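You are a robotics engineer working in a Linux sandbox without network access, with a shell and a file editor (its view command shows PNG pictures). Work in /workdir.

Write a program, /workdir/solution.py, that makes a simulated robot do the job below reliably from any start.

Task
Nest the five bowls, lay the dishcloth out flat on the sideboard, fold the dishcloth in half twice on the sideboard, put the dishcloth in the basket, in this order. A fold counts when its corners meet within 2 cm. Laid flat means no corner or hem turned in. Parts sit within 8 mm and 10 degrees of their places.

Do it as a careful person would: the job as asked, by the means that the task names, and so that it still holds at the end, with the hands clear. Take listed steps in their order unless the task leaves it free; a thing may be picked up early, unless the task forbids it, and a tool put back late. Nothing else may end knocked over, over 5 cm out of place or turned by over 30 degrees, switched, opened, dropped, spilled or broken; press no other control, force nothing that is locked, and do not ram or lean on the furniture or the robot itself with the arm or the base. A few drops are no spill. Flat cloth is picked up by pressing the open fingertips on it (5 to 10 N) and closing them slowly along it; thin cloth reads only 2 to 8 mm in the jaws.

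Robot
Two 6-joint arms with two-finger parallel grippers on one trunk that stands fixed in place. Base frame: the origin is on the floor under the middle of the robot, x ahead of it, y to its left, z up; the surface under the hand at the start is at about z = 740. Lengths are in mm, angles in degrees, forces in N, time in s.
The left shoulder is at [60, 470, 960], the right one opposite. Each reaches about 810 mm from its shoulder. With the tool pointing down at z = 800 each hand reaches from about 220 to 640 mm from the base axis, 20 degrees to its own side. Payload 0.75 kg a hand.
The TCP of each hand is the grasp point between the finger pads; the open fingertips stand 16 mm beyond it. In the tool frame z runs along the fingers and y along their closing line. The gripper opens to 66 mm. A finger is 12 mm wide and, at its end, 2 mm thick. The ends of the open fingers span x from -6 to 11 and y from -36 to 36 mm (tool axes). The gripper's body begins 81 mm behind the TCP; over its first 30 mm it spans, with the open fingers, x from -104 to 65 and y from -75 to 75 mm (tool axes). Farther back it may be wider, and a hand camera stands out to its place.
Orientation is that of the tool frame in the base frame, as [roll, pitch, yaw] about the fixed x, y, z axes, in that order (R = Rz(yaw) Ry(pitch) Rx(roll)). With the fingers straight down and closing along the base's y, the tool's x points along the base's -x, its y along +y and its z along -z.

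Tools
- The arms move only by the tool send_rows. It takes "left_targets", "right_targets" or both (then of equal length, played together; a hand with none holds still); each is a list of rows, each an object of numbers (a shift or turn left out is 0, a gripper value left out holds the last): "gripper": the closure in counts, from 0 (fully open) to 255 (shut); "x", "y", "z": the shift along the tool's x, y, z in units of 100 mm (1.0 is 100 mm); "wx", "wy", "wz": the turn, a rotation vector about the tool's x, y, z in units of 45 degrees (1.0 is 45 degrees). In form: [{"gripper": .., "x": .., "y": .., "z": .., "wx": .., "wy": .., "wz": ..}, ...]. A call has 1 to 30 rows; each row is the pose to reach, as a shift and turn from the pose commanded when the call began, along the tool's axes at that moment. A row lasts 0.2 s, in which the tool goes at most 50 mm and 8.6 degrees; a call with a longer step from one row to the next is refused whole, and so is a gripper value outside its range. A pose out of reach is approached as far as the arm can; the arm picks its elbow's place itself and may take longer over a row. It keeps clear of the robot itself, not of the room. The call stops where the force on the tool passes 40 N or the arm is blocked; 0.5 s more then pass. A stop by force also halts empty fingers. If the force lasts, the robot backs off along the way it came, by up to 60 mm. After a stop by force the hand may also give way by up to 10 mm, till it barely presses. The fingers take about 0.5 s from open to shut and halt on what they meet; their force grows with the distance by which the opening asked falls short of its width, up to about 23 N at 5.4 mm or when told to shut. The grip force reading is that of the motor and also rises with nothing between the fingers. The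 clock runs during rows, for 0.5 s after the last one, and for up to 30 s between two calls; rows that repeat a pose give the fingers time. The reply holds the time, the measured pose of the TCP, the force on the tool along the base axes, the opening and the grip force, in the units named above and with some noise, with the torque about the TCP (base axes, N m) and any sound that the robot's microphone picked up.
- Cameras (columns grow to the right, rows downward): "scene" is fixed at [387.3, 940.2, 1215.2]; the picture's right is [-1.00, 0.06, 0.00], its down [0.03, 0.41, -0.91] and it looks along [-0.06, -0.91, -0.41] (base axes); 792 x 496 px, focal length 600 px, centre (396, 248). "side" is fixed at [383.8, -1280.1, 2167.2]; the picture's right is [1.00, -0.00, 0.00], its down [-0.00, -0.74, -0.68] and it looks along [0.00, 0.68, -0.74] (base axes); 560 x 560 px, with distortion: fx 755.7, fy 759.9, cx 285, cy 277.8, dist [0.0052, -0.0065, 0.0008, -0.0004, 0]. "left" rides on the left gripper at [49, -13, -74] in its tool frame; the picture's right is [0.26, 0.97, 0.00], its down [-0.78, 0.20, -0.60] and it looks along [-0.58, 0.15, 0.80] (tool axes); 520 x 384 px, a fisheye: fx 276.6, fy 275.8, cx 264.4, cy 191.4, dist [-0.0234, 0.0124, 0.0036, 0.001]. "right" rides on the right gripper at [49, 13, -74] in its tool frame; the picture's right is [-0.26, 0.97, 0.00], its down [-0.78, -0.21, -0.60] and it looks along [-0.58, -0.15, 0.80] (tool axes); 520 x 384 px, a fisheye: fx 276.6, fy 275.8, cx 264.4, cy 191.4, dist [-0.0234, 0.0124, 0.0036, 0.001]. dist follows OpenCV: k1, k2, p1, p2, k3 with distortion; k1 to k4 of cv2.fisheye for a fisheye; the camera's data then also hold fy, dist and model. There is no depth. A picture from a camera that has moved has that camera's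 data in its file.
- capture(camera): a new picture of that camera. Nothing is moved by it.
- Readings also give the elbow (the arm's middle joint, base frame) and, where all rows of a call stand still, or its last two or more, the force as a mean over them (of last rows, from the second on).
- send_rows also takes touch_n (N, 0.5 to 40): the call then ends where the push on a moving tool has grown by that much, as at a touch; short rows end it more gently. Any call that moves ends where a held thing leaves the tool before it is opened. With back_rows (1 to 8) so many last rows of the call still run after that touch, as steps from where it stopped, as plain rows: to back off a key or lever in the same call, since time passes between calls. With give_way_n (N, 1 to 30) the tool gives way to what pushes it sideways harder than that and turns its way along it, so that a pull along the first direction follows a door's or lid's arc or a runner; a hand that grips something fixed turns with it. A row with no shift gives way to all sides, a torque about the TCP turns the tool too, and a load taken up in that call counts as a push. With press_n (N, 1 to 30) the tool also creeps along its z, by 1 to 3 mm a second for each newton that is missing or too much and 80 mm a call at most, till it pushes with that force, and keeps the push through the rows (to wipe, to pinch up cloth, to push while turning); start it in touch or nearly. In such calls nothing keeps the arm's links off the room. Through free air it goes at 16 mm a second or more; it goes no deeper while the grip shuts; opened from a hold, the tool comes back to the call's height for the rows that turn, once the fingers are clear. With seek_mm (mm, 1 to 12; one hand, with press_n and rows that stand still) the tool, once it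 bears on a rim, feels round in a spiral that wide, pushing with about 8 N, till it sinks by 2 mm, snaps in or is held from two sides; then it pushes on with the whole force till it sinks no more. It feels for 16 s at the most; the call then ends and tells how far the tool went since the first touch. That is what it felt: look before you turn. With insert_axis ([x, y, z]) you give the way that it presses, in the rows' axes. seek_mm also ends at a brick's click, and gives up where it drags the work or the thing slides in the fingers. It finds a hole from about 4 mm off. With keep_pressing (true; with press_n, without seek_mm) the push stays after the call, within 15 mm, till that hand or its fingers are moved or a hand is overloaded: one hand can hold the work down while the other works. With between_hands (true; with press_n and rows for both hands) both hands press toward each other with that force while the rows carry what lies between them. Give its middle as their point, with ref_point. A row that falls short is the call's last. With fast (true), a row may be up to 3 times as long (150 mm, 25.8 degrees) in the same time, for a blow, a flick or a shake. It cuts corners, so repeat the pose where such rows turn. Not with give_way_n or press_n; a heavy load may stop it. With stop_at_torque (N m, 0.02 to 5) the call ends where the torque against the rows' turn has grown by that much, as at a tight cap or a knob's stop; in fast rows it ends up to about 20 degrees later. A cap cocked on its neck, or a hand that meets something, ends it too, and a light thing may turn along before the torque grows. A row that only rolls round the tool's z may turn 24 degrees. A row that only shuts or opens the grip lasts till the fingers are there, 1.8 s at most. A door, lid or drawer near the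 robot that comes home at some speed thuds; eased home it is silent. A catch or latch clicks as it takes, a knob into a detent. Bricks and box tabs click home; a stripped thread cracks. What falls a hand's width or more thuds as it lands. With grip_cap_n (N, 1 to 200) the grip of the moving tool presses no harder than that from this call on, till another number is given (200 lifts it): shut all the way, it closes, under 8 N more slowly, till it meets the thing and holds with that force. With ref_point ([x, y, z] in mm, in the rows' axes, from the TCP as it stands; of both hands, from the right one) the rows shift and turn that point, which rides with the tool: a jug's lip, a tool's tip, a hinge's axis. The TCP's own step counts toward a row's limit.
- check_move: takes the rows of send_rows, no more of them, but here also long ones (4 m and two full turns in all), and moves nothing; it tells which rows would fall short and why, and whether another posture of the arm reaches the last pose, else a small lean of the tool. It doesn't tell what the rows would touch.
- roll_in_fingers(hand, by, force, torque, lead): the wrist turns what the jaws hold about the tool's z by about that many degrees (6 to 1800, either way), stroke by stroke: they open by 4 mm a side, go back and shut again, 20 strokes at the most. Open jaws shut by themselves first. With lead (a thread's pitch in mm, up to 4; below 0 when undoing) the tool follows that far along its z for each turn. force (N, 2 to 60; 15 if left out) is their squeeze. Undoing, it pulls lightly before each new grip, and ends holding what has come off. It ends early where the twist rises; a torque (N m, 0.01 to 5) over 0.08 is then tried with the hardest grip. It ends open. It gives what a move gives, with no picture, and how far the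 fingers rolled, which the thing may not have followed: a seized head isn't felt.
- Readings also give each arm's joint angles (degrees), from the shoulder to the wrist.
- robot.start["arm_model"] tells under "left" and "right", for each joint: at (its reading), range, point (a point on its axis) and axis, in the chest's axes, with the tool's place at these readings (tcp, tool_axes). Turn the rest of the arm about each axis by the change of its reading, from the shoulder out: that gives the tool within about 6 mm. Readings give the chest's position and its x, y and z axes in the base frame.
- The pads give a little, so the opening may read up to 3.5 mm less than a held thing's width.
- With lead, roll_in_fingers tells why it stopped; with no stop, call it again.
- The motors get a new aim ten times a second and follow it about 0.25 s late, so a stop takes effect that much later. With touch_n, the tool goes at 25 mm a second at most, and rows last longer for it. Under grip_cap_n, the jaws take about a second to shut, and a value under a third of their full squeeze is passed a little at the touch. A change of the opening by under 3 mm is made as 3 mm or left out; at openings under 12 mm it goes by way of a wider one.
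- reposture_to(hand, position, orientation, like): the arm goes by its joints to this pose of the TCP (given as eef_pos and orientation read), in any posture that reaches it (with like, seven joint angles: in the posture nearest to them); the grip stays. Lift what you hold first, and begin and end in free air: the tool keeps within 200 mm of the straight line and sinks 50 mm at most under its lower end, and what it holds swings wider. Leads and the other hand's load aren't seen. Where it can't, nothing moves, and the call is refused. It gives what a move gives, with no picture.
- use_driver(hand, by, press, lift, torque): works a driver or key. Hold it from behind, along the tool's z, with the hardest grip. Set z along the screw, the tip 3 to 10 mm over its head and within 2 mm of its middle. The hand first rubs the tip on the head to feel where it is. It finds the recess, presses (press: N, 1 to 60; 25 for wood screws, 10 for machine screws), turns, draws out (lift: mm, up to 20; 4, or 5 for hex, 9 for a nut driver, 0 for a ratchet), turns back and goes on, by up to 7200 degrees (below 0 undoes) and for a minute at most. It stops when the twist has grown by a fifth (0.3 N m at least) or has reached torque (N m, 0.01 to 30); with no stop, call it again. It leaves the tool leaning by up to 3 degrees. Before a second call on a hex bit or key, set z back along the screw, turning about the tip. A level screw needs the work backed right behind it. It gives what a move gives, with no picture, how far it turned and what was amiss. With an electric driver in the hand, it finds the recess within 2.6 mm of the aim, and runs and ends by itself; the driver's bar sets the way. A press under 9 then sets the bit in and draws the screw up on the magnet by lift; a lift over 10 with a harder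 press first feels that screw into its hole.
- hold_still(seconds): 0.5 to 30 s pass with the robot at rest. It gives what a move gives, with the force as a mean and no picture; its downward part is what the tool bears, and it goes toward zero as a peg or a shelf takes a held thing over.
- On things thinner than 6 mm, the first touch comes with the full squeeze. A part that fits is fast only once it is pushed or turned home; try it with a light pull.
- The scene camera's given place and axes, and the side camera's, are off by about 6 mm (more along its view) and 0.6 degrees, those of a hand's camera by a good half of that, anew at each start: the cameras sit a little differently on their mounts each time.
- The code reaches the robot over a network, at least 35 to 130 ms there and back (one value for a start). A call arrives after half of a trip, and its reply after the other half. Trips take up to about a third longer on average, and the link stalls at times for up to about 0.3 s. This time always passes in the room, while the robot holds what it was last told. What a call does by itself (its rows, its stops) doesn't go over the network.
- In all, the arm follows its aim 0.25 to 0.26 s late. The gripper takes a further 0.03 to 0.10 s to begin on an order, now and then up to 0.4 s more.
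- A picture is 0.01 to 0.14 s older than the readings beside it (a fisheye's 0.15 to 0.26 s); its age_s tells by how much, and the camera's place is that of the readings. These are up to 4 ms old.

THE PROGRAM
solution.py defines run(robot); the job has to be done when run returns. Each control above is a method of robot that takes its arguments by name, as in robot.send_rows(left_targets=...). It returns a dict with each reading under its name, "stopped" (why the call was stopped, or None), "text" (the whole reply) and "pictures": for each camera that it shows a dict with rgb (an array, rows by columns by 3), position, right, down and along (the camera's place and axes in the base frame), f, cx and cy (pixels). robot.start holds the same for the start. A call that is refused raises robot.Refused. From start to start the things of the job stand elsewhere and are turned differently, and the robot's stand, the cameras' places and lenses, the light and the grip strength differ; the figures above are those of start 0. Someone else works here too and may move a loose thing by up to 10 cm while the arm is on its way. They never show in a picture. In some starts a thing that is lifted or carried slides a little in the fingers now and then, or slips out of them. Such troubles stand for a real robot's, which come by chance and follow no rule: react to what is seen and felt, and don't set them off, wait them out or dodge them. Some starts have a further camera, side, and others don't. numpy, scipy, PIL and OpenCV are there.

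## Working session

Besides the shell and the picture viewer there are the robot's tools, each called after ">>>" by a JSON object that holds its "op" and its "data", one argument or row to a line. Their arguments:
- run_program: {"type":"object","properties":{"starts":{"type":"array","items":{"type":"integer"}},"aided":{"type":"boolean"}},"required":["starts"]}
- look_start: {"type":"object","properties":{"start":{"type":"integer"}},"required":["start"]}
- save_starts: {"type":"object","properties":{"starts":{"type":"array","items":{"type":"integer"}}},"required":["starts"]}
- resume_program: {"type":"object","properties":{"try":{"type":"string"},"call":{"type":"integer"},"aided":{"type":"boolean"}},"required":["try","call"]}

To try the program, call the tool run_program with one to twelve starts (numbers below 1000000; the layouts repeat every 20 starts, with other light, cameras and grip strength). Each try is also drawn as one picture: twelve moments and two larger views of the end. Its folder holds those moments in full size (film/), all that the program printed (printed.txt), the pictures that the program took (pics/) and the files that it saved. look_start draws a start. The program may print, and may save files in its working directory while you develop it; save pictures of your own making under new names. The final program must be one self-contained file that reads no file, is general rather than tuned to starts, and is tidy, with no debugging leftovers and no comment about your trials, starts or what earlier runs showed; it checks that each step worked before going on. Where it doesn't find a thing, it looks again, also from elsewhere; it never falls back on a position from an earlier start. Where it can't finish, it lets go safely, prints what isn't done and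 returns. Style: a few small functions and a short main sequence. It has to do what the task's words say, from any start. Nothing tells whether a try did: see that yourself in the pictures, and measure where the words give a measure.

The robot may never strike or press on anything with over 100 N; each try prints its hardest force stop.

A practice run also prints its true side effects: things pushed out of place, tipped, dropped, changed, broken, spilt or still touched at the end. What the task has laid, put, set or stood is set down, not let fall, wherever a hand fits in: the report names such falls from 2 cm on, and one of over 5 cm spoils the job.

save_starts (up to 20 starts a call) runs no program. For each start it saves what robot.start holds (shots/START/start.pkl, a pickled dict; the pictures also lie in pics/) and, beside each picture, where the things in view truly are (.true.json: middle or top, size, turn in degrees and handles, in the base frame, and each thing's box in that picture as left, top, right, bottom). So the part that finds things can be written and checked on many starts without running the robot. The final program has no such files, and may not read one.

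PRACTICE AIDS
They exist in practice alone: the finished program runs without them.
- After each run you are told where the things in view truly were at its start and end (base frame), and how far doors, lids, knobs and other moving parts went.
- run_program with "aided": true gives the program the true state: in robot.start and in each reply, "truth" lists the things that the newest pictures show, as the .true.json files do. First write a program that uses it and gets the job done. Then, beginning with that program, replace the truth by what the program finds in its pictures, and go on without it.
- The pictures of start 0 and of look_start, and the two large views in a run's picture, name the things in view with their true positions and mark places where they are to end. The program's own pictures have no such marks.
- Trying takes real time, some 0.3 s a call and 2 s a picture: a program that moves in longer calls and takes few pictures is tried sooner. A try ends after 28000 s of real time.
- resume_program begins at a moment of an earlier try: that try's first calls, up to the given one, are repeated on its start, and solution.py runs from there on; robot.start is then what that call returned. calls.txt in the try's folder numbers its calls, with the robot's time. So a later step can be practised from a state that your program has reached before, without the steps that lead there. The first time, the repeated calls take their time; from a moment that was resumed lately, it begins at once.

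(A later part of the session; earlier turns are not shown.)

```bash
cd /workdir && cat src/1_core.py src/7_main.py && cat dev/hook.py dev/build.sh
```

```text
"""Nest five bowls, spread a dishcloth, fold it in half twice and lay it in the basket.

Lengths are in mm and angles in degrees, in the robot's base frame. The arms' readings are
off by several degrees, so they are first calibrated against what the hand cameras see.
"""
import cv2
import numpy as np
from scipy.spatial.transform import Rotation

TOP = 740.0                                   # height of the sideboard's top
UP = np.array([0.0, 0.0, 1.0])
OPEN = 66.0                                   # widest opening of the fingers
TIP = np.array([3.5, 0.0, 16.0])              # middle of the fingertips, tool frame
HAND = np.array([(x, side * y, z) for side in (-1, 1) for x, y, z in [   # the hand's outermost points
    (-106, 24, -92), (-106, 24, -140), (-37, 75, -65), (37, 75, -65), (-37, 75, -105), (37, 75, -105),
    (67, 28, -70), (-32, 55, -45), (32, 55, -45), (-40, 40, -210), (40, 40, -210)]], float)


class Unfinished(Exception):
    """A step of the job could not be done."""


class Mishap(Unfinished):
    """A try at a step went wrong; it may be made again."""


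# ---------------------------------------------------------------- geometry

def unit(v):
    return v / np.maximum(np.linalg.norm(v, axis=-1, keepdims=True), 1e-9)


def turn(vector):
    return Rotation.from_rotvec(vector, degrees=True).as_matrix()


def turn_vector(matrix):
    return Rotation.from_matrix(matrix).as_rotvec(degrees=True)


def level(heading):
    return np.array([np.cos(np.radians(heading)), np.sin(np.radians(heading)), 0.0])


def bearing(vector):
    return np.degrees(np.arctan2(vector[1], vector[0]))


def apart(a, b):
    """Distance between two points, seen from above."""
    return np.linalg.norm(a[:2] - b[:2])


def at(xy, height=0.0):
    """The point so high over the sideboard."""
    return np.array([xy[0], xy[1], TOP + height])


def pointing(yaw=0.0, lean=0.0, heading=0.0):
    """Tool axes: fingers down, turned by yaw, their tips then swung by lean toward heading."""
    return turn(lean * level(heading - 90)) @ turn(yaw * UP) @ np.diag([-1.0, 1.0, -1.0])


def fit(misses, expected, spread, scales, start=None):
    """Parameters that make the misses (pixels) small, outliers aside, and stay near the expected.

    One Gauss-Newton step is made for each scale, the size of miss that still counts in full."""
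    x = np.array(expected if start is None else start, float)
    stiffness = (3.0 / np.asarray(spread, float)) ** 2
    for scale in scales:
        here = misses(x)
        slopes = np.array([misses(x + step) - here for step in np.eye(len(x)) * 0.02]) / 0.02
        weighted = slopes / (1 + (here / scale) ** 2)
        x -= np.linalg.solve(weighted @ slopes.T + np.diag(stiffness),
                             weighted @ here + stiffness * (x - expected))
    return x


# ---------------------------------------------------------------- arms

class Arm:
    """One arm. Poses are (fingertip point, tool axes), corrected by the calibration."""
    JOINTS = [0, 1, 3, 4, 5, 6]
    FRICTION = np.array([0.12, 0.95, 0.35, 0.12, 0.17, 0.12])     # each joint's dead band
    GIVE = np.array([0.33, 0.36, 0.2, 0.5, 0.15, 0.8])            # its yield, degrees per N m
    asked = OPEN                                                  # the opening last asked for

    def __init__(self, name, start):
        model = start["arm_model"][name]
        chest, axes = np.array(start["chest position"]), np.array(start["chest axes"])
        self.name, self.side = name, 1 if name == "left" else -1
        self.zero, self.range = (np.array(model[key])[self.JOINTS] for key in ("at", "range"))
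        self.points = chest + np.array(model["point"])[self.JOINTS] @ axes
        self.axes = unit(np.array(model["axis"])[self.JOINTS] @ axes)
        self.tool = (chest + model["tcp"] @ axes,
                     Rotation.from_matrix((model["tool_axes"] @ axes).T).as_matrix())
        self.offset = np.zeros(6)             # true joint angles less their readings
        self.read(start)
        self.rebase()
        tcp, axes, _ = self.chain(self.joints)
        picture = start["pictures"][name]
        lens = np.array([picture[key] for key in ("right", "down", "along")]).T
        self.mount = ((picture["position"] - tcp) @ axes,
                      Rotation.from_matrix(axes.T @ lens).as_matrix())

    def chain(self, joints):
        """TCP, tool axes and Jacobian at these joint angles."""
        spin, shift, points, axes = np.eye(3), np.zeros(3), [], []
        turns = turn(self.axes * (joints - self.zero)[:, None])
        for step, point, axis in zip(turns, self.points, self.axes):
            points.append(spin @ point + shift)
            axes.append(spin @ axis)
            shift, spin = shift + spin @ (point - step @ point), spin @ step
        tcp, axes = spin @ self.tool[0] + shift, np.array(axes)
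        jacobian = np.vstack([np.radians(np.cross(axes, tcp - points)).T, 3 * axes.T])
        return tcp, spin @ self.tool[1], jacobian

    def solve(self, tcp, axes, joints):
        """Joint angles near the given ones for a pose of the TCP, or None."""
        for _ in range(30):
            here, now, jacobian = self.chain(joints)
            miss = np.r_[tcp - here, 3 * turn_vector(axes @ now.T)]
            if np.linalg.norm(miss) < 0.03:
                return joints
            step = np.linalg.solve(jacobian.T @ jacobian + 0.01 * np.eye(6), jacobian.T @ miss)
            joints = joints + step / max(1.0, abs(step).max() / 25)
        return None

    def joints_for(self, pose, near):
        """Readings at which the fingertips truly have this pose, or None."""
        joints = self.solve(pose[0] - pose[1] @ TIP, pose[1], near + self.offset)
        return None if joints is None else joints - self.offset

    def pose_at(self, joints):
        tcp, axes, _ = self.chain(joints + self.offset)
        return tcp + axes @ TIP, axes

    def posture(self, pose):
        """Readings for a pose with the elbow up and the wrist not wound round, or None."""
        swing = -self.side * bearing(pose[0] - self.points[0])
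        yaw = bearing(np.cross(pose[1][:, 1], UP))
        joints = self.joints_for(pose, np.array([swing, 30, 80, 0, 65, swing + self.side * yaw]))
        return None if joints is None else (joints + 180) % 360 - 180

    def ease(self, pose):
        """Degrees to spare in a pose before a joint limit, a stretched elbow or a straight wrist."""
        joints = self.posture(pose)
        if joints is None:
            return -90.0
        limits = np.r_[joints - self.range[:, 0], self.range[:, 1] - joints].min()
        return min(limits - 3, joints[2] - 28, joints[4] - 12)

    def read(self, reply):
        axes = Rotation.from_euler("xyz", reply[self.name + "_orientation"], degrees=True)
        joints = np.array(reply[self.name + "_joint angles"])[self.JOINTS]
        exact = self.solve(np.array(reply[self.name + "_eef_pos"]), axes.as_matrix(), joints)
        self.joints = joints if exact is None else exact
        self.width, self.squeeze = reply[self.name + "_width"], reply[self.name + "_gripper_force"]
        self.force = np.array(reply[self.name + "_force"])
        shoulder = self.chain(self.joints)[2][:, 1]
        torque = np.degrees(shoulder[:3]) @ self.force + 1000 * shoulder[3:] / 3 @ reply[self.name + "_moment"]
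        self.load = torque / np.degrees(shoulder[2])      # upward force, as the shoulder feels it

    def rebase(self):
        """Take the present readings as the command, as the robot does after a stop."""
        self.aim = self.command = self.joints
        self.lead = np.zeros(6)               # slack taken up in the way each joint last moved
        self.sag = np.zeros(6)                # what the command needs beyond the aim

    @property
    def pose(self):
        return self.pose_at(self.joints)

    @property
    def holding(self):
        return self.asked == 0 and 0.8 < self.width < 16

    @property
    def goal(self):
        return self.pose_at(self.aim)

    def commands_along(self, poses, press):
        """Joint commands that lead through the poses, bearing down with a force, slack taken up."""
        aim, lead, commands = self.aim, self.lead, []
        for pose in poses:
            joints = self.joints_for(pose, aim)
            if joints is None:
                raise Unfinished(f"the {self.name} hand cannot reach {pose[0].round()}")
            aim, lead = joints, np.clip(lead + 5 * (joints - aim), -self.FRICTION, self.FRICTION)
            torque = -press * np.degrees(self.chain(aim)[2][2]) / 1000 if press else 0.0
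            commands.append(aim + lead + self.sag + self.GIVE * torque)
        return commands, aim, lead

    def row(self, base, command):
        """The row that takes the arm from one joint command to another."""
        (tcp0, axes0, _), (tcp, axes, _) = self.chain(base), self.chain(command)
        return np.r_[(tcp - tcp0) @ axes0 / 100, turn_vector(axes0.T @ axes) / 45]


def between(start, end, share):
    return (start[0] + share * (end[0] - start[0]),
            turn(share * turn_vector(end[1] @ start[1].T)) @ start[1])


def shifted(pose, shift):
    return pose[0] + shift, pose[1]


class Body:
    """Both arms, the link to the robot and what is known of the sideboard."""

    def __init__(self, robot):
        self.robot = robot
        self.left, self.right = Arm("left", robot.start), Arm("right", robot.start)
        self.arms = (self.left, self.right)
        self.front = self.wall = None         # x of the top's front and back edges
        self.bowls = bowl_set()

    def send(self, commands, grip=None, **options):
        """Play joint commands {arm: [...]}, with openings per row; False if the robot stopped."""
        trail = {arm: [arm.command] for arm in commands}
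        widths = []
        for index in range(len(next(iter(commands.values())))):
            steps = [arm.row(trail[arm][-1], commands[arm][index]) for arm in commands]
            parts = int(max(max(np.linalg.norm(s[:3]) / 0.46, np.linalg.norm(s[3:]) / 0.18)
                            for s in steps)) + 1
            for arm in commands:
                trail[arm] += list(np.linspace(trail[arm][-1], commands[arm][index], parts + 1)[1:])
            widths += [None if grip is None else grip[index]] * parts
        for first in range(0, len(widths), 30):
            targets = {}
            for arm in commands:
                rows = []
                for command, width in zip(trail[arm][first + 1:first + 31], widths[first:]):
                    row = arm.row(trail[arm][first], command).tolist()
                    rows.append(dict(zip(("x", "y", "z", "wx", "wy", "wz"), row)))
                    if width is not None:
                        rows[-1]["gripper"], arm.asked = float(255 * (1 - width / OPEN)), width
                targets[arm.name + "_targets"] = rows
                arm.command = command
            reply = self.robot.send_rows(**targets, **options)
            for arm in self.arms:
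                arm.read(reply)
            if reply["stopped"] or "out of reach" in reply["text"]:
                for arm in commands:
                    arm.rebase()
                return False
        return True

    def move(self, routes, speed=180.0, width=None, rest=1, press=0.0, **options):
        """Take arms through their poses {arm: [...]} in step; False if the robot stopped."""
        trails = {arm: [arm.goal] for arm in routes}
        for index in range(len(next(iter(routes.values())))):
            legs = [(trails[arm][-1], routes[arm][index]) for arm in routes]
            rows = int(max(max(np.linalg.norm(b[0] - a[0]) / (0.2 * speed),
                               np.linalg.norm(turn_vector(b[1] @ a[1].T)) / 7) for a, b in legs)) + 1
            for arm, (start, end) in zip(routes, legs):
                trails[arm] += [between(start, end, k / rows) for k in range(1, rows + 1)]
        plans = {arm: arm.commands_along(trail[1:] + trail[-1:] * rest, press)
                 for arm, trail in trails.items()}
        commands = {arm: plan[0] for arm, plan in plans.items()}
        for arm, plan in plans.items():
            arm.aim, arm.lead = plan[1:]
        count = len(next(iter(commands.values())))
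        return self.send(commands, None if width is None else [width] * count, **options)

    def go(self, routes, tolerance=None, **how):
        """Move through free air and, with a tolerance, correct until the readings are within it."""
        if not self.move(routes, **how):
            raise Mishap("an arm was stopped on its way")
        for _ in range(5 if tolerance else 0):
            off = [arm for arm in routes if np.linalg.norm(arm.pose[0] - arm.goal[0]) > tolerance]
            if not off:
                break
            for arm in off:
                miss = arm.aim - arm.joints
                arm.lead = np.where(abs(miss) > 0.1, np.sign(miss) * arm.FRICTION, arm.lead)
                arm.sag = np.clip(arm.sag + miss * (abs(miss) > 0.1), -2, 2)
            self.send({arm: [arm.aim + arm.lead + arm.sag] * 2 for arm in off})

    def fingers(self, arms, width, rows=1):
        """Bring the fingers to an opening, over so many rows."""
        widths = np.linspace(max(arm.width for arm in arms), width, rows + 1)[1:]
        return self.send({arm: [arm.command] * rows for arm in arms}, list(widths))

    def tighten(self, arms):
        """Give fingers that have halted early, on cloth that yields, a new order to shut."""
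        for arm in arms:
            for _ in range(3):
                if arm.squeeze < 8:
                    self.send({arm: [arm.command] * 2}, [3.3 if arm.width > 4 else 0, 0])

    def room(self, pose):
        """How far the hand stays from the wall and from the robot's stand."""
        depth = pose[0][0] + (HAND - TIP) @ pose[1][0]
        return min(self.wall - depth.max(), depth.min() - self.front + 50)

    def park_pose(self, arm):
        return at((340, 400 * arm.side), 210), pointing()

    def begin(self, arm):
        """Go to the rest pose by an absolute move, so that the command is known from here on."""
        tip, axes = self.park_pose(arm)
        angles = Rotation.from_matrix(axes).as_euler("xyz", degrees=True)
        reply = self.robot.reposture_to(hand=arm.name, position=(tip - axes @ TIP).tolist(),
                                        orientation=angles.tolist())
        arm.read(reply)
        arm.rebase()
        arm.aim = arm.command = arm.joints_for((tip, axes), arm.joints)

    def look(self, arm):
        picture = self.robot.capture(camera=arm.name)["pictures"][arm.name]
        return View(picture, arm)


# ---------------------------------------------------------------- the job

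def do_job(body):
    for arm in body.arms:
        body.begin(arm)
    calibrate(body)
    trace([arm.offset.round(1).tolist() for arm in body.arms], round(body.front, 1), round(body.wall, 1))
    nest_bowls(body)
    make_room(body)
    checkpoint(body, "slid")
    corners = lay_flat(body)
    checkpoint(body, "flat", corners)
    fold_once(body, corners)
    checkpoint(body, "fold1")
    quarter = lay_over(body, take_corner(body, *take_crease(body)))
    checkpoint(body, "fold2", quarter)
    put_in_basket(body, quarter)


def run(robot):
    body = Body(robot)
    try:
        do_job(body)
    except (Unfinished, robot.Refused) as why:
        trace("UNFINISHED", why)
        print(f"Not done: {why}.")
    let_go(body, body.arms)

# ---- development hook
import pickle, os, sys, traceback, time, re
_LOG=[]; _T=[0.0]; _B=[0]; _TR=open('trace.txt','w'); _TAP=[None]; _VIEWS=[]; _CMD=[]
np.set_printoptions(linewidth=200,suppress=True)
def trace(*a): a=(str(a[0]),)+a[1:]; print('%.0f #%d'%(_T[0],len(_LOG)+_B[0]),re.sub(r'np\.(?:float|int)\d+\(([^)]*)\)',r'\1',' '.join(map(str,a))),file=_TR,flush=True); a[0] in V.get('shots',()) and _TAP[0].capture(camera='scene')
class Tap:
    def __init__(s,robot): s.robot=robot; s.start=robot.start; s.Refused=robot.Refused; s.truth=robot.start.get('truth'); _TAP[0]=s; s.cloth=None
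    def __getattr__(s,n):
        def f(**k):
            r=getattr(s.robot,n)(**k)
            _T[0]=r.get('t',_T[0]); s.truth=r.get('truth',s.truth)
            s.cloth=next((t for t in s.truth or [] if t['name']=='dishcloth'),s.cloth)
            _LOG.append((n,{a:b for a,b in k.items() if 'targets' not in a},{a:b for a,b in r.items() if a!='pictures'}))
            if r.get('stopped') or n!='capture':
                extra=[l for l in r['text'].split('\n') if not l.startswith(('t:','left_','right_','chest')) and 'joints allow' not in l and not l.startswith('stops so far') and 'mean' not in l]
                if extra: trace('!!',n,' | '.join(extra)[:200])
            return r
        return f
def truly(body=None,point=None):
    t=_TAP[0].cloth
    if t is None: return ''
    T=np.array(t['own_corners'])
    if point is not None:
        i=np.linalg.norm(T[:,:2]-point[:2],axis=1).argmin(); return 'err%d %s'%(i,(point-T[i])[:2].round().astype(int).tolist())
    spread=max(np.linalg.norm(p-q) for p in T for q in T); I=lambda x:np.round(x).astype(int).tolist()
    if spread<90: s='SPREAD %.1f at %s %s'%(spread,I(T.mean(0)),I(T-T.mean(0)))
    elif max(np.linalg.norm(T[3]-T[0]),np.linalg.norm(T[2]-T[1]))<90: s='GAPS %s %s NL %s NR %s'%(I(T[3]-T[0]),I(T[2]-T[1]),I(T[0]),I(T[1]))
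    else: s=str(I(T))
    return '| %s top %d open %.2f'%(s,t['top_z'],t['lies_open'])
_look=Body.look
def _look2(self,arm):
    v=_look(self,arm); _VIEWS.append((len(_LOG),arm.name,v.joints,v.width,v.eye,v.axes,v.tool)); return v
Body.look=_look2
def scene(body): body.robot.capture(camera='scene')
def checkpoint(body,name,*things):
    st=dict(call=len(_LOG)+_B[0],arms=[dict(a.__dict__) for a in body.arms],front=body.front,wall=body.wall,bowls=[b.place for b in body.bowls],things=things)
    pickle.dump(st,open(name+'.pkl','wb')); trace('checkpoint',name,truly())
def restore(robot,path):
    st=pickle.load(open(path,'rb')); body=Body.__new__(Body); body.robot=robot
    body.arms=tuple(Arm.__new__(Arm) for _ in range(2)); body.left,body.right=body.arms
    for a,d in zip(body.arms,st['arms']): a.__dict__.update(d)
    body.front,body.wall=st['front'],st['wall']; _B[0]=st['call']; body.bowls=bowl_set()
    for b,p in zip(body.bowls,st['bowls']): b.place=p
    return body,st['things']
_send=Body.send
def _send2(self,commands,grip=None,**o):
    r=_send(self,commands,grip,**o)
    for a in commands: _CMD.append((len(_LOG)+_B[0],a.name,a.command,a.aim,a.joints,a.force,a.width))
    return r
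Body.send=_send2
main=run
def run(robot):
    try:
        vary(robot); main(Tap(robot))
    except Exception:
        trace(traceback.format_exc()[-900:]); print(traceback.format_exc()[-300:])
    pickle.dump((_LOG,_VIEWS),open('log.pkl','wb')); pickle.dump(_CMD,open('cmd.pkl','wb'))
def lot(robot,n): return int(robot.start['pictures']['scene']['rgb'].astype(int).sum())%n if 'scene' in robot.start.get('pictures',{}) else 0
V={}
def here(): return int(os.getcwd().split('start')[-1].split('_')[0].split('/')[0])
def resumed(robot,batch,name):
    trace(os.getcwd(),time.time()); return restore(robot,'/workdir/runs/%s_start%d/%s.pkl'%(batch,here(),name))
def true_corners(): return np.array(_TAP[0].cloth['own_corners']) if _TAP[0].cloth else np.zeros((4,3))
#!/bin/sh
cd /workdir; cat src/[1-8]_*.py dev/hook.py dev/$1 > solution.py; python3 -m py_compile solution.py; python3 -m pyflakes solution.py 2>/dev/null | grep -v "imported but\|redefinition"; date
```

```bash
cd /workdir && cat src/2_ways.py src/5_cloth_view.py && cat dev/n24.py
```

```text
# ---------------------------------------------------------------- ways of the hands

def travel(body, arm, pose, clearance=75.0, **how):
    """Go to a pose by a way on which the fingertips keep a height over the sideboard."""
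    start, end = [(at(p, max(p[2] - TOP, clearance)), axes) for p, axes in (arm.goal, pose)]
    route = [start] if start[0][2] > arm.goal[0][2] + 1 else []
    joints = arm.posture(pose)
    if joints is not None and abs(joints - arm.aim)[5] > 80:
        for share in (1 / 3, 2 / 3):
            route.append((between(start, end, share)[0], arm.pose_at(arm.aim + share * (joints - arm.aim))[1]))
    route += [end] if end[0][2] > pose[0][2] + 1 else []
    body.go({arm: route + [pose]}, **how)


def make_way(body, arm, point):
    """Take the other hand off to its own side, if it is near a point that this one is going to."""
    other = body.right if arm is body.left else body.left
    if (other.goal[0][1] - point[1]) * other.side < 230:
        aside = np.clip(point[1] + 300 * other.side, -420, 420)
        travel(body, other, (at((340, aside), 150), pointing()), rest=0)


def overlook(body, arm, point, distance=230):
    """A view of a point from as nearly straight above as the arm allows."""
    make_way(body, arm, point)
    sight = np.array([-0.33, 0.08 * arm.side, 0.94])
    away = bearing(point - arm.points[0])
    for lean, heading in ((-16, 0), (-8, 0), (0, 0), (10, away), (20, away), (30, away), (40, away)):
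        axes = pointing(0, lean, heading)
        pose = point - axes @ (distance * sight + arm.mount[0] - TIP), axes
        if arm.ease(pose) > 8 and body.room(pose) > 15:
            break
    travel(body, arm, pose, rest=2, width=OPEN)
    return body.look(arm)


def carry(body, stations, speed=70, tolerance=None):
    """Take what the hands hold through the stations, each a pose for every hand."""
    for station in stations:
        routes = {arm: [pose] for arm, pose in station.items()}
        for _ in range(3):
            arrived = body.move(routes, speed, rest=int(station is stations[-1]))
            if not all(arm.holding for arm in station):
                raise Mishap("the fingers lost their hold")
            if arrived:
                break
        else:
            raise Mishap("an arm was stopped on its way")
    if tolerance:
        body.go(routes, tolerance=tolerance)


def let_go(body, arms):
    """Set down whatever these hands hold, open them and raise them clear."""
    holding = [arm for arm in arms if arm.holding]
    if holding:
        body.move({arm: [(at(arm.pose[0], 18), arm.pose[1])] for arm in holding}, speed=60, touch_n=10)
        body.fingers(holding, 12)
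    body.move({arm: [(at(arm.pose[0], max(85, arm.pose[0][2] - TOP)), arm.pose[1])] for arm in arms}, speed=70)
    body.fingers(arms, OPEN)


# ---------------------------------------------------------------- seeing the cloth and the basket

LENGTH, BREADTH = 360.0, 280.0                # of the cloth
BASKET = np.array([271.0, 221.0, 43.0])       # its rim's length, breadth and height
CHECK = 20.0                                  # side of the cloth's checks; it creases along their borders


def nearest_border(view, point, heading):
    """The border between checks that passes a point most closely, across a heading; None if unclear."""
    along, aside = np.meshgrid(np.arange(-40, 40.0), np.arange(-14, 15.0, 2))
    hidden = view.hidden().astype(np.float32)
    redness = np.log((view.rgb[..., 0] + 5) / (view.rgb[..., 1] + 5))
    best = 0.0
    for slant in np.arange(-0.3, 0.31, 0.06):
        pixels = view.pixels(point + (along + slant * aside)[..., None] * level(heading)
                             + aside[..., None] * level(heading + 90))
        weight = (1 - sample(hidden, pixels)) * np.cos(along * np.pi / 82)
        values = sample(redness, pixels)
        values -= (values * weight).sum(1, keepdims=True) / (weight.sum(1, keepdims=True) + 1e-6)
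        wave = (values * weight * np.exp(1j * np.pi * along / CHECK)).sum()
        clarity = abs(wave) / np.sqrt((values ** 2 * weight).sum() * weight.sum() + 1e-6)
        if clarity > best:
            best, offset = clarity, (np.angle(wave) / np.pi * CHECK) % CHECK - CHECK / 2
    return point + offset * level(heading) if best > 0.4 else None


class Plan:
    """A view laid out on a level over the sideboard, a pixel to the mm, and the cloth in it."""
    LOW, SIZE = np.array([200, -560]), (480, 1000)

    def __init__(self, view, body, height=3.0):
        self.view, self.height = view, height
        xy = np.moveaxis(np.indices(self.SIZE), 0, -1) + self.LOW
        pixels = view.pixels(np.dstack([xy, np.full(self.SIZE, TOP + height)]))
        self.seen = sample((~view.hidden()).astype(np.float32), pixels) > 0.9
        logs = np.log(sample(view.rgb, pixels) + 4)
        self.redness, self.warmth = logs[..., 0] - logs[..., 1], logs[..., 1] - logs[..., 2]
        board = self.seen & (xy[..., 0] > body.front + 3) & (xy[..., 0] < body.wall - 3)
        for bowl_height in (0, 50):
            spots = xy + (view.eye[:2] - xy) * (bowl_height - height) / (view.eye[2] - TOP - height)
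            board &= np.linalg.norm(spots - body.bowls[0].place[:2], axis=-1) > 62
        checks = shrink(board & (self.redness - self.warmth > 0.36), 2)
        self.cloth = np.zeros(self.SIZE, bool)
        if checks.sum() > 500:
            cool = board & (self.warmth < np.median(self.warmth[checks]) + 0.12)
            near = cv2.distanceTransform((~checks).astype(np.uint8), cv2.DIST_L2, 3) < 42
            _, labels = cv2.connectedComponents(grow(shrink(cool & near, 2), 2).astype(np.uint8))
            self.cloth = (np.bincount(labels[checks], minlength=labels.max() + 1) > 200)[labels] & (labels > 0)
        self.points = np.argwhere(self.cloth) + self.LOW

    def probe(self, image, points):
        return sample(image.astype(np.float32), np.atleast_2d(points[..., :2] - self.LOW)[..., ::-1])

    def shows(self, point):
        """Whether all is in view for some way round a point."""
        return self.probe(shrink(self.seen, 8), point[None, None]).item() > 0.5

    def edge(self, point, heading):
        """Where the cloth's red and pink checks end on the way from a point of it toward a heading."""
        along, aside = np.meshgrid(np.arange(0, 220.0), np.arange(-20, 21.0, 2))
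        band = point + along[..., None] * level(heading) + aside[..., None] * level(heading + 90)
        dyed = self.probe(self.cloth & grow(shrink(self.redness - self.warmth > 0.07, 2), 2), band) > 0.5
        return point + (np.percentile((dyed * along).max(1), 75) + 1.5) * level(heading)

    def corner(self, heading):
        """The cloth's outermost point toward a heading."""
        reach = self.points @ level(heading)[:2]
        return at(self.points[reach > reach.max() - 2].mean(0) + 2 * level(heading)[:2], self.height)

    def basket(self):
        """Middle and heading of the basket, whose wicker is yellower than the wood; None if not seen."""
        yellowness = cv2.GaussianBlur(self.warmth - self.redness, (0, 0), 1.5)
        bare = self.seen & ~grow(self.cloth, 4)
        wood, wicker = np.percentile(yellowness[bare & (self.warmth > 0.25)], (15, 90))
        votes = np.clip(3 * (yellowness - wood) / (wicker - wood + 1e-6) - 1.3, -1, 1) * bare
        best, found = 0.3, None
        for heading in range(-20, 21, 2):
            outline = cv2.boxPoints(((150, 170), tuple(BASKET[1::-1]), -heading)) * 16
            stencil = cv2.fillPoly(np.zeros((340, 300), np.float32), [outline.astype(np.int32)], 1, shift=4)
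            scores = cv2.matchTemplate(votes.astype(np.float32), stencil / stencil.sum(), cv2.TM_CCORR)
            if scores.max() > best:
                best = scores.max()
                found = at(self.LOW + np.unravel_index(scores.argmax(), scores.shape) + (170, 150)), heading
        return found


def find_cloth(body):
    """A plan that shows the cloth, from over the middle of the sideboard or else from its ends."""
    for arm, xy in ((body.right, (410, -50)), (body.left, (410, 150)), (body.right, (410, -280))):
        plan = Plan(overlook(body, arm, at(xy), 360), body)
        if len(plan.points) > 5000:
            return plan
    raise Unfinished("the dishcloth was not found")


def see_corner(body, heading, guess):
    """The cloth's corner toward a heading, looked at from over it, and the plan that shows it."""
    for _ in range(4):
        plan = Plan(overlook(body, body.left if heading > 0 else body.right, guess, 260), body)
        corner = (plan if len(plan.points) > 2000 else find_cloth(body)).corner(heading)
        trace("corner", heading, guess[:2].round(), corner[:2].round(), plan.shows(corner), truly(body, corner))
        if plan.shows(corner) and apart(corner, guess) < 70:
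            return corner, plan
        guess = corner
    raise Mishap("a corner of the dishcloth could not be seen")


def check_fold(plan, size):
    """Middle and heading of the folded cloth in a plan, if its outline has the size that it should."""
    if len(plan.points) < 5000:
        raise Mishap("the folded dishcloth is not where it was laid")
    middle, sides, angle = cv2.minAreaRect(plan.points.astype(np.float32))
    trace("OUTLINE", np.round(middle), np.round(sides), round(angle), len(plan.points), truly())
    if abs(np.sort(sides) - size).max() > 30:
        raise Mishap("a fold did not come out even")
    return at(middle), (angle + 45) % 90 - 45


def find_basket(body):
    """Middle and heading of the basket, looked at from over it."""
    point = at((440, -330))
    for other in (at((440, -220)), at((380, -400)), at((500, -330)), point):
        found = Plan(overlook(body, body.right, point - [25, 0, 0], 310), body, BASKET[2]).basket()
        trace("basket", found)
        if found and apart(found[0], point) < 50:
            return found
        point = found[0] if found else other
    raise Unfinished("the basket was not found")


def vary(robot):
    k=here()
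    V.update(way=k%4,entry=48,shots=('mid','turn'),deep=20,low=4,lean=45,open=40,back=30)
    trace('V',dict(way=V['way']))
def ways(span):
    def st(y,height,lean=95,dip=48,dx=0,heading=0,dz=8,slope=0):
        spin,point=turn(heading*UP),at((350+span+dx,y),height)
        return (point+spin@[-np.sqrt(span**2+64-dz**2),3,dz],spin@crease_hold(point,lean,3)[1]),(point,spin@corner_hold(point,dip,slope)[1])
    end=[st(-60,195,85,42),st(-80,143,80,38)]
    return [[st(118,210,70,42,10),st(135,290,85,45,30),st(195,336,95,48,40),st(160,318,95,48,10),st(120,306,95,48,-25),st(80,296,95,48,-45),st(25,270,92,46,-20),st(-25,235,90,44)]+end,
     [st(118,210,70,42),st(135,290,85,45,-35,15),st(178,336,95,48,-60,33),st(125,316,95,48,-50,35),st(75,302,95,48,-40,35),st(30,292,95,48,-20,15),st(0,270,92,46),st(-25,235,90,44)]+end,
     [st(118,210,70,42),st(135,290,90,50,0,0,-5,10),st(195,356,110,62,-15,0,-25,20),st(125,330,110,62,-15,0,-25,20),st(70,310,108,58,-15,0,-25,20),st(30,292,102,50,-10,0,-12,12),st(5,268,95,46,0,0,2,5),st(-25,235,90,44)]+end,
     [st(118,210,70,42,10),st(135,290,85,45,30),st(180,330,95,48,45),st(160,312,95,48,-30),st(110,302,95,48,-50),st(60,292,95,48,-40),st(20,268,92,46,-15),st(-25,235,90,44)]+end]
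def flip(body,station):
    span=station(0,0,0)[body.left][0][0]-350
    for i,(r,l) in enumerate(ways(span)[V['way']]):
        carry(body,[{body.right:r,body.left:l}],speed=80 if i<3 else 70)
        T=true_corners()
        if 1<i<8: trace('mid' if i==4 else 'way',(T[2]-T[1]).round().astype(int).tolist(),(T[1]-[0,0,740]).round().astype(int).tolist(),truly())
```

```bash
cd /workdir && sed -n '/the second fold/,/putting it in the basket/p' src_091/6_cloth.py && cat dev/row.py
```

```text
# ---------------------------------------------------------------- the second fold

ASIDE = at((400, 330), 170), pointing()       # where the left hand waits
INSET = np.array([15.0, 19.0, 0.0])           # from the left fingertips to the corner that they hold


def crease_hold(point, lean=25, roll=25):
    """Right hand on the first crease: its tips swung along it by lean, and toward the hems by roll."""
    return point, turn([lean, 0, 0]) @ turn([0, -roll, 0]) @ pointing(90)


def corner_hold(point, dip=38, roll=90):
    """Left hand at the strip's end, closing sideways at roll 0 and from above and below at roll 90."""
    return point, pointing(-90, 90 - dip, -90) @ turn([0, 0, 180 + roll])


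def raise_end(body):
    """Take the strip by the left end of its crease and raise that, so that the corners stand out."""
    left, right = body.arms
    middle = check_fold(find_cloth(body), (BREADTH / 2, LENGTH))[0]
    plan = Plan(overlook(body, left, middle + [-35, LENGTH / 2 - 10, 0], 200), body)
    end = plan.edge(middle + [-20, LENGTH / 2 - 50, 0], 90)
    spot = at(Plan(plan.view, body, 14).edge(end - [0, 18, 0], 180) + [12, 0, 0], 5)
    trace("crease", end.round(1), spot.round(1), truly(body))
    travel(body, left, ASIDE, rest=0)
    scoop(body, right, crease_hold(spot))
    carry(body, [{right: crease_hold(at(spot + [x, y, 0], height), lean, roll)} for x, y, height, lean, roll in (
        (5, -2, 30, 28, 15), (25, -12, 90, 38, 0), (45, -35, 150, 50, -3), (50, -55, 190, 60, 0),
        (50, -68, 188, 60, 0))], speed=60, tolerance=1.5)


def raised_corner(body):
    """The corners that stand out from the raised end, where two lines of sight to them cross."""
    arm, top = body.left, body.right.pose[0]
    weights, moments = np.zeros((3, 3)), np.zeros(3)
    for offset, dip in (((-10, 75, -25), 58), ((-10, 115, -75), 38)):
        travel(body, arm, corner_hold(top + offset, dip, 0), clearance=150 * (dip > 50), width=OPEN, rest=2)
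        plan = Plan(body.look(arm), body, 0, red=0.11)
        if len(plan.points) < 1000:
            raise Mishap("the raised end of the dishcloth was not seen")
        sight = unit(plan.corner(90) - plan.view.eye)
        across = np.eye(3) - np.outer(sight, sight)
        weights, moments = weights + across, moments + across @ plan.view.eye
    corner = np.linalg.solve(weights, moments)
    trace("hanging", (corner - top).round(1), round(np.linalg.norm(corner - top)), (true_corners()[[0, 3]] - corner).round(1).tolist())
    if abs(np.linalg.norm(corner - top) - 125) > 25:
        raise Mishap("the corners of the dishcloth do not stand out")
    return corner


def take_corner(body):
    """Take the raised corners by their faces and spread the end level between the hands; its span."""
    left, right = body.arms
    top, corner = right.pose[0], raised_corner(body)
    axes = corner_hold(corner, roll=0)[1]
    grip = corner + axes @ [INSET[0], 0, INSET[1]] + [3, 0, 0]
    body.go({left: [(grip - 30 * axes[:, 2], axes)]}, speed=60, rest=0)
    body.go({left: [(grip, axes)]}, speed=40, tolerance=1.5)
    shut_slowly(body, [left])
    trace("in", left.width, (left.pose[0] - grip).round(1), ((true_corners()[[0, 3]] - left.pose[0]) @ -axes[:, [0, 2]]).round(1).tolist(), truly(body))
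    check_hold([left])
    span = np.linalg.norm(grip - top)

    def station(roll):
        point = top + roll * np.array([-0.5, 0.3, 0.5])
        way = np.cos(np.radians(roll)) * unit(grip - top) + np.sin(np.radians(roll)) * level(0)
        return {right: crease_hold(point, 60 + roll / 9, roll / 9), left: corner_hold(point + span * way, roll=roll)}

    carry(body, [station(roll) for roll in (20, 40, 60, 75, 90)], speed=60)
    trace("spread", round(span), truly(body))
    return span


def base_corner(body):
    """Corner and heading of the half that lies on the sideboard, as the left hand sees them under it."""
    plan = Plan(body.look(body.left), body)
    corner = plan.corner(45)
    near = plan.points[np.linalg.norm(plan.points - corner[:2], axis=1) < 65]
    return corner, (cv2.minAreaRect(near.astype(np.float32))[2] + 45) % 90 - 45


def lay_over(body, span):
    """Hang the strip, lay its lower half down and bring the held end back over it; the quarter's middle."""
    left, right = body.arms

    def station(y, height, lean, dip=38, roll=5, x=350 + span, heading=0):
        spin, point = turn(heading * UP), at((x, y), height)
        return {right: (point + spin @ [-span, 3, 8], spin @ crease_hold(point, lean, roll)[1]),
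                left: (point, spin @ corner_hold(point, dip)[1])}

    carry(body, [station(130, 290, 85, 45), station(195, 336, 95, 48)][V['full']:], speed=80, tolerance=2)
    trace("hang", right.pose[0].round(), left.pose[0].round(), truly(body))
    checkpoint(body, "hang", span)
    carry(body, [station(*each) for each in ((125, 316, 95, 48), (55, 296, 95, 48), (15, 270, 92, 46),
                                             (-25, 235, 90, 44), (-60, 195, 85, 42), (-80, 143, 80))])
    trace("turn", left.pose[0].round(), truly(body))
    carry(body, [station(152 * np.sin(np.radians(angle)) - 74, 135 * np.cos(np.radians(angle)) + 12, lean, roll=roll)
                 for angle, lean, roll in ((15, 68, 0), (35, 52, -3), (55, 38, 0), (67, 32, 6))], speed=60, tolerance=1.5)
    base, heading = base_corner(body)
    trace("hover", base.round(), round(heading), (true_corners()[[1, 2]] - base)[:, :2].round().tolist(), truly(body))
    x, y, _ = base - turn(heading * UP) @ INSET
    carry(body, [station(y - 2, 35, 26, 38, 12, x, heading)], speed=50, tolerance=1.5)
    carry(body, [station(y, 14, 25, 38, 15, x, heading)], speed=40, tolerance=1.5)
    trace("low", left.pose[0].round(), truly(body))
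    release(body, [right])
    trace("rfree", truly(body))
    pin = at(base - (48, 55, 0), 7), pointing(0, 35, 80)
    travel(body, right, shifted(pin, [0, -15, 45]), clearance=60, width=OPEN, rest=2)
    body.look(right)
    body.go({right: [shifted(pin, 14 * UP)]}, speed=60, width=3, rest=2, tolerance=2)
    body.go({right: [pin]}, speed=30, press=3, rest=2)
    trace("pinned", (right.pose[0] - pin[0]).round(), truly(body))
    body.go({left: [shifted(left.goal, 3 * UP)]}, width=10, rest=3)
    body.go({left: [shifted(left.goal, [0, back, up]) for back, up in ((22, 2), (40, 20), (50, 70))]}, speed=40)
    trace("out", truly(body))
    body.go({right: [shifted(pin, 60 * UP)]}, speed=50)
    travel(body, left, ASIDE, rest=0)
    return at(base - [BREADTH / 4, LENGTH / 4, 0])


# ---------------------------------------------------------------- putting it in the basket
import re,glob,sys
keys=sys.argv[1].split(',')
for r in sorted(sum([glob.glob('runs/%s_start*'%b) for b in sys.argv[2:]],[])):
    t=open(r+'/trace.txt').read(); v=re.search(r' V (.*)',t); out=[re.sub(r"'\w+': |[{} ]",'',v[1]) if v else '']
    if 'checkpoint flat' not in t: print(r[5:],'no flat'); continue
    t=t[t.index('checkpoint flat'):]
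    for k in keys:
        k,_,w=k.partition(':'); n=0
        if k[-1].isdigit() and not k.startswith('fold'): k,n=k[:-1],int(k[-1])
        ms=re.findall(r'#\d+ (?:checkpoint )?'+k+r' (.*)',t)
        if len(ms)<=n: out.append('-'); continue
        m=ms[n]; g=re.search(r'GAPS \[(.*?), (.*?), .*?\] \[(.*?), (.*?), .*?\] NL \[(.*?), (.*?), .*?\] NR \[(.*?), (.*?), (.*?)\]',m); s=re.search(r'SPREAD (\S+) at \S+ \S+ \S+ (\[\[.*\]\])',m)
        if w=='t': x=m.split('|')[0].replace(' ','')
        elif g: x={'':'(%s,%s|%s,%s)'%g.groups()[:4],'L':'(%s,%s)'%g.groups()[:2],'R':'(%s,%s)'%g.groups()[2:4],'N':'(%s,%s|NR %s,%s)'%(g.groups()[2:4]+g.groups()[6:8])}[w]
        elif s: x=s[1]+(' '+' '.join('%d,%d'%tuple(c[:2]) for c in eval(s[2])) if w=='c' else '')
        else: x='?'
        out.append(k[:3]+x)
    print(r[5:8],r[-3:],*out)
```

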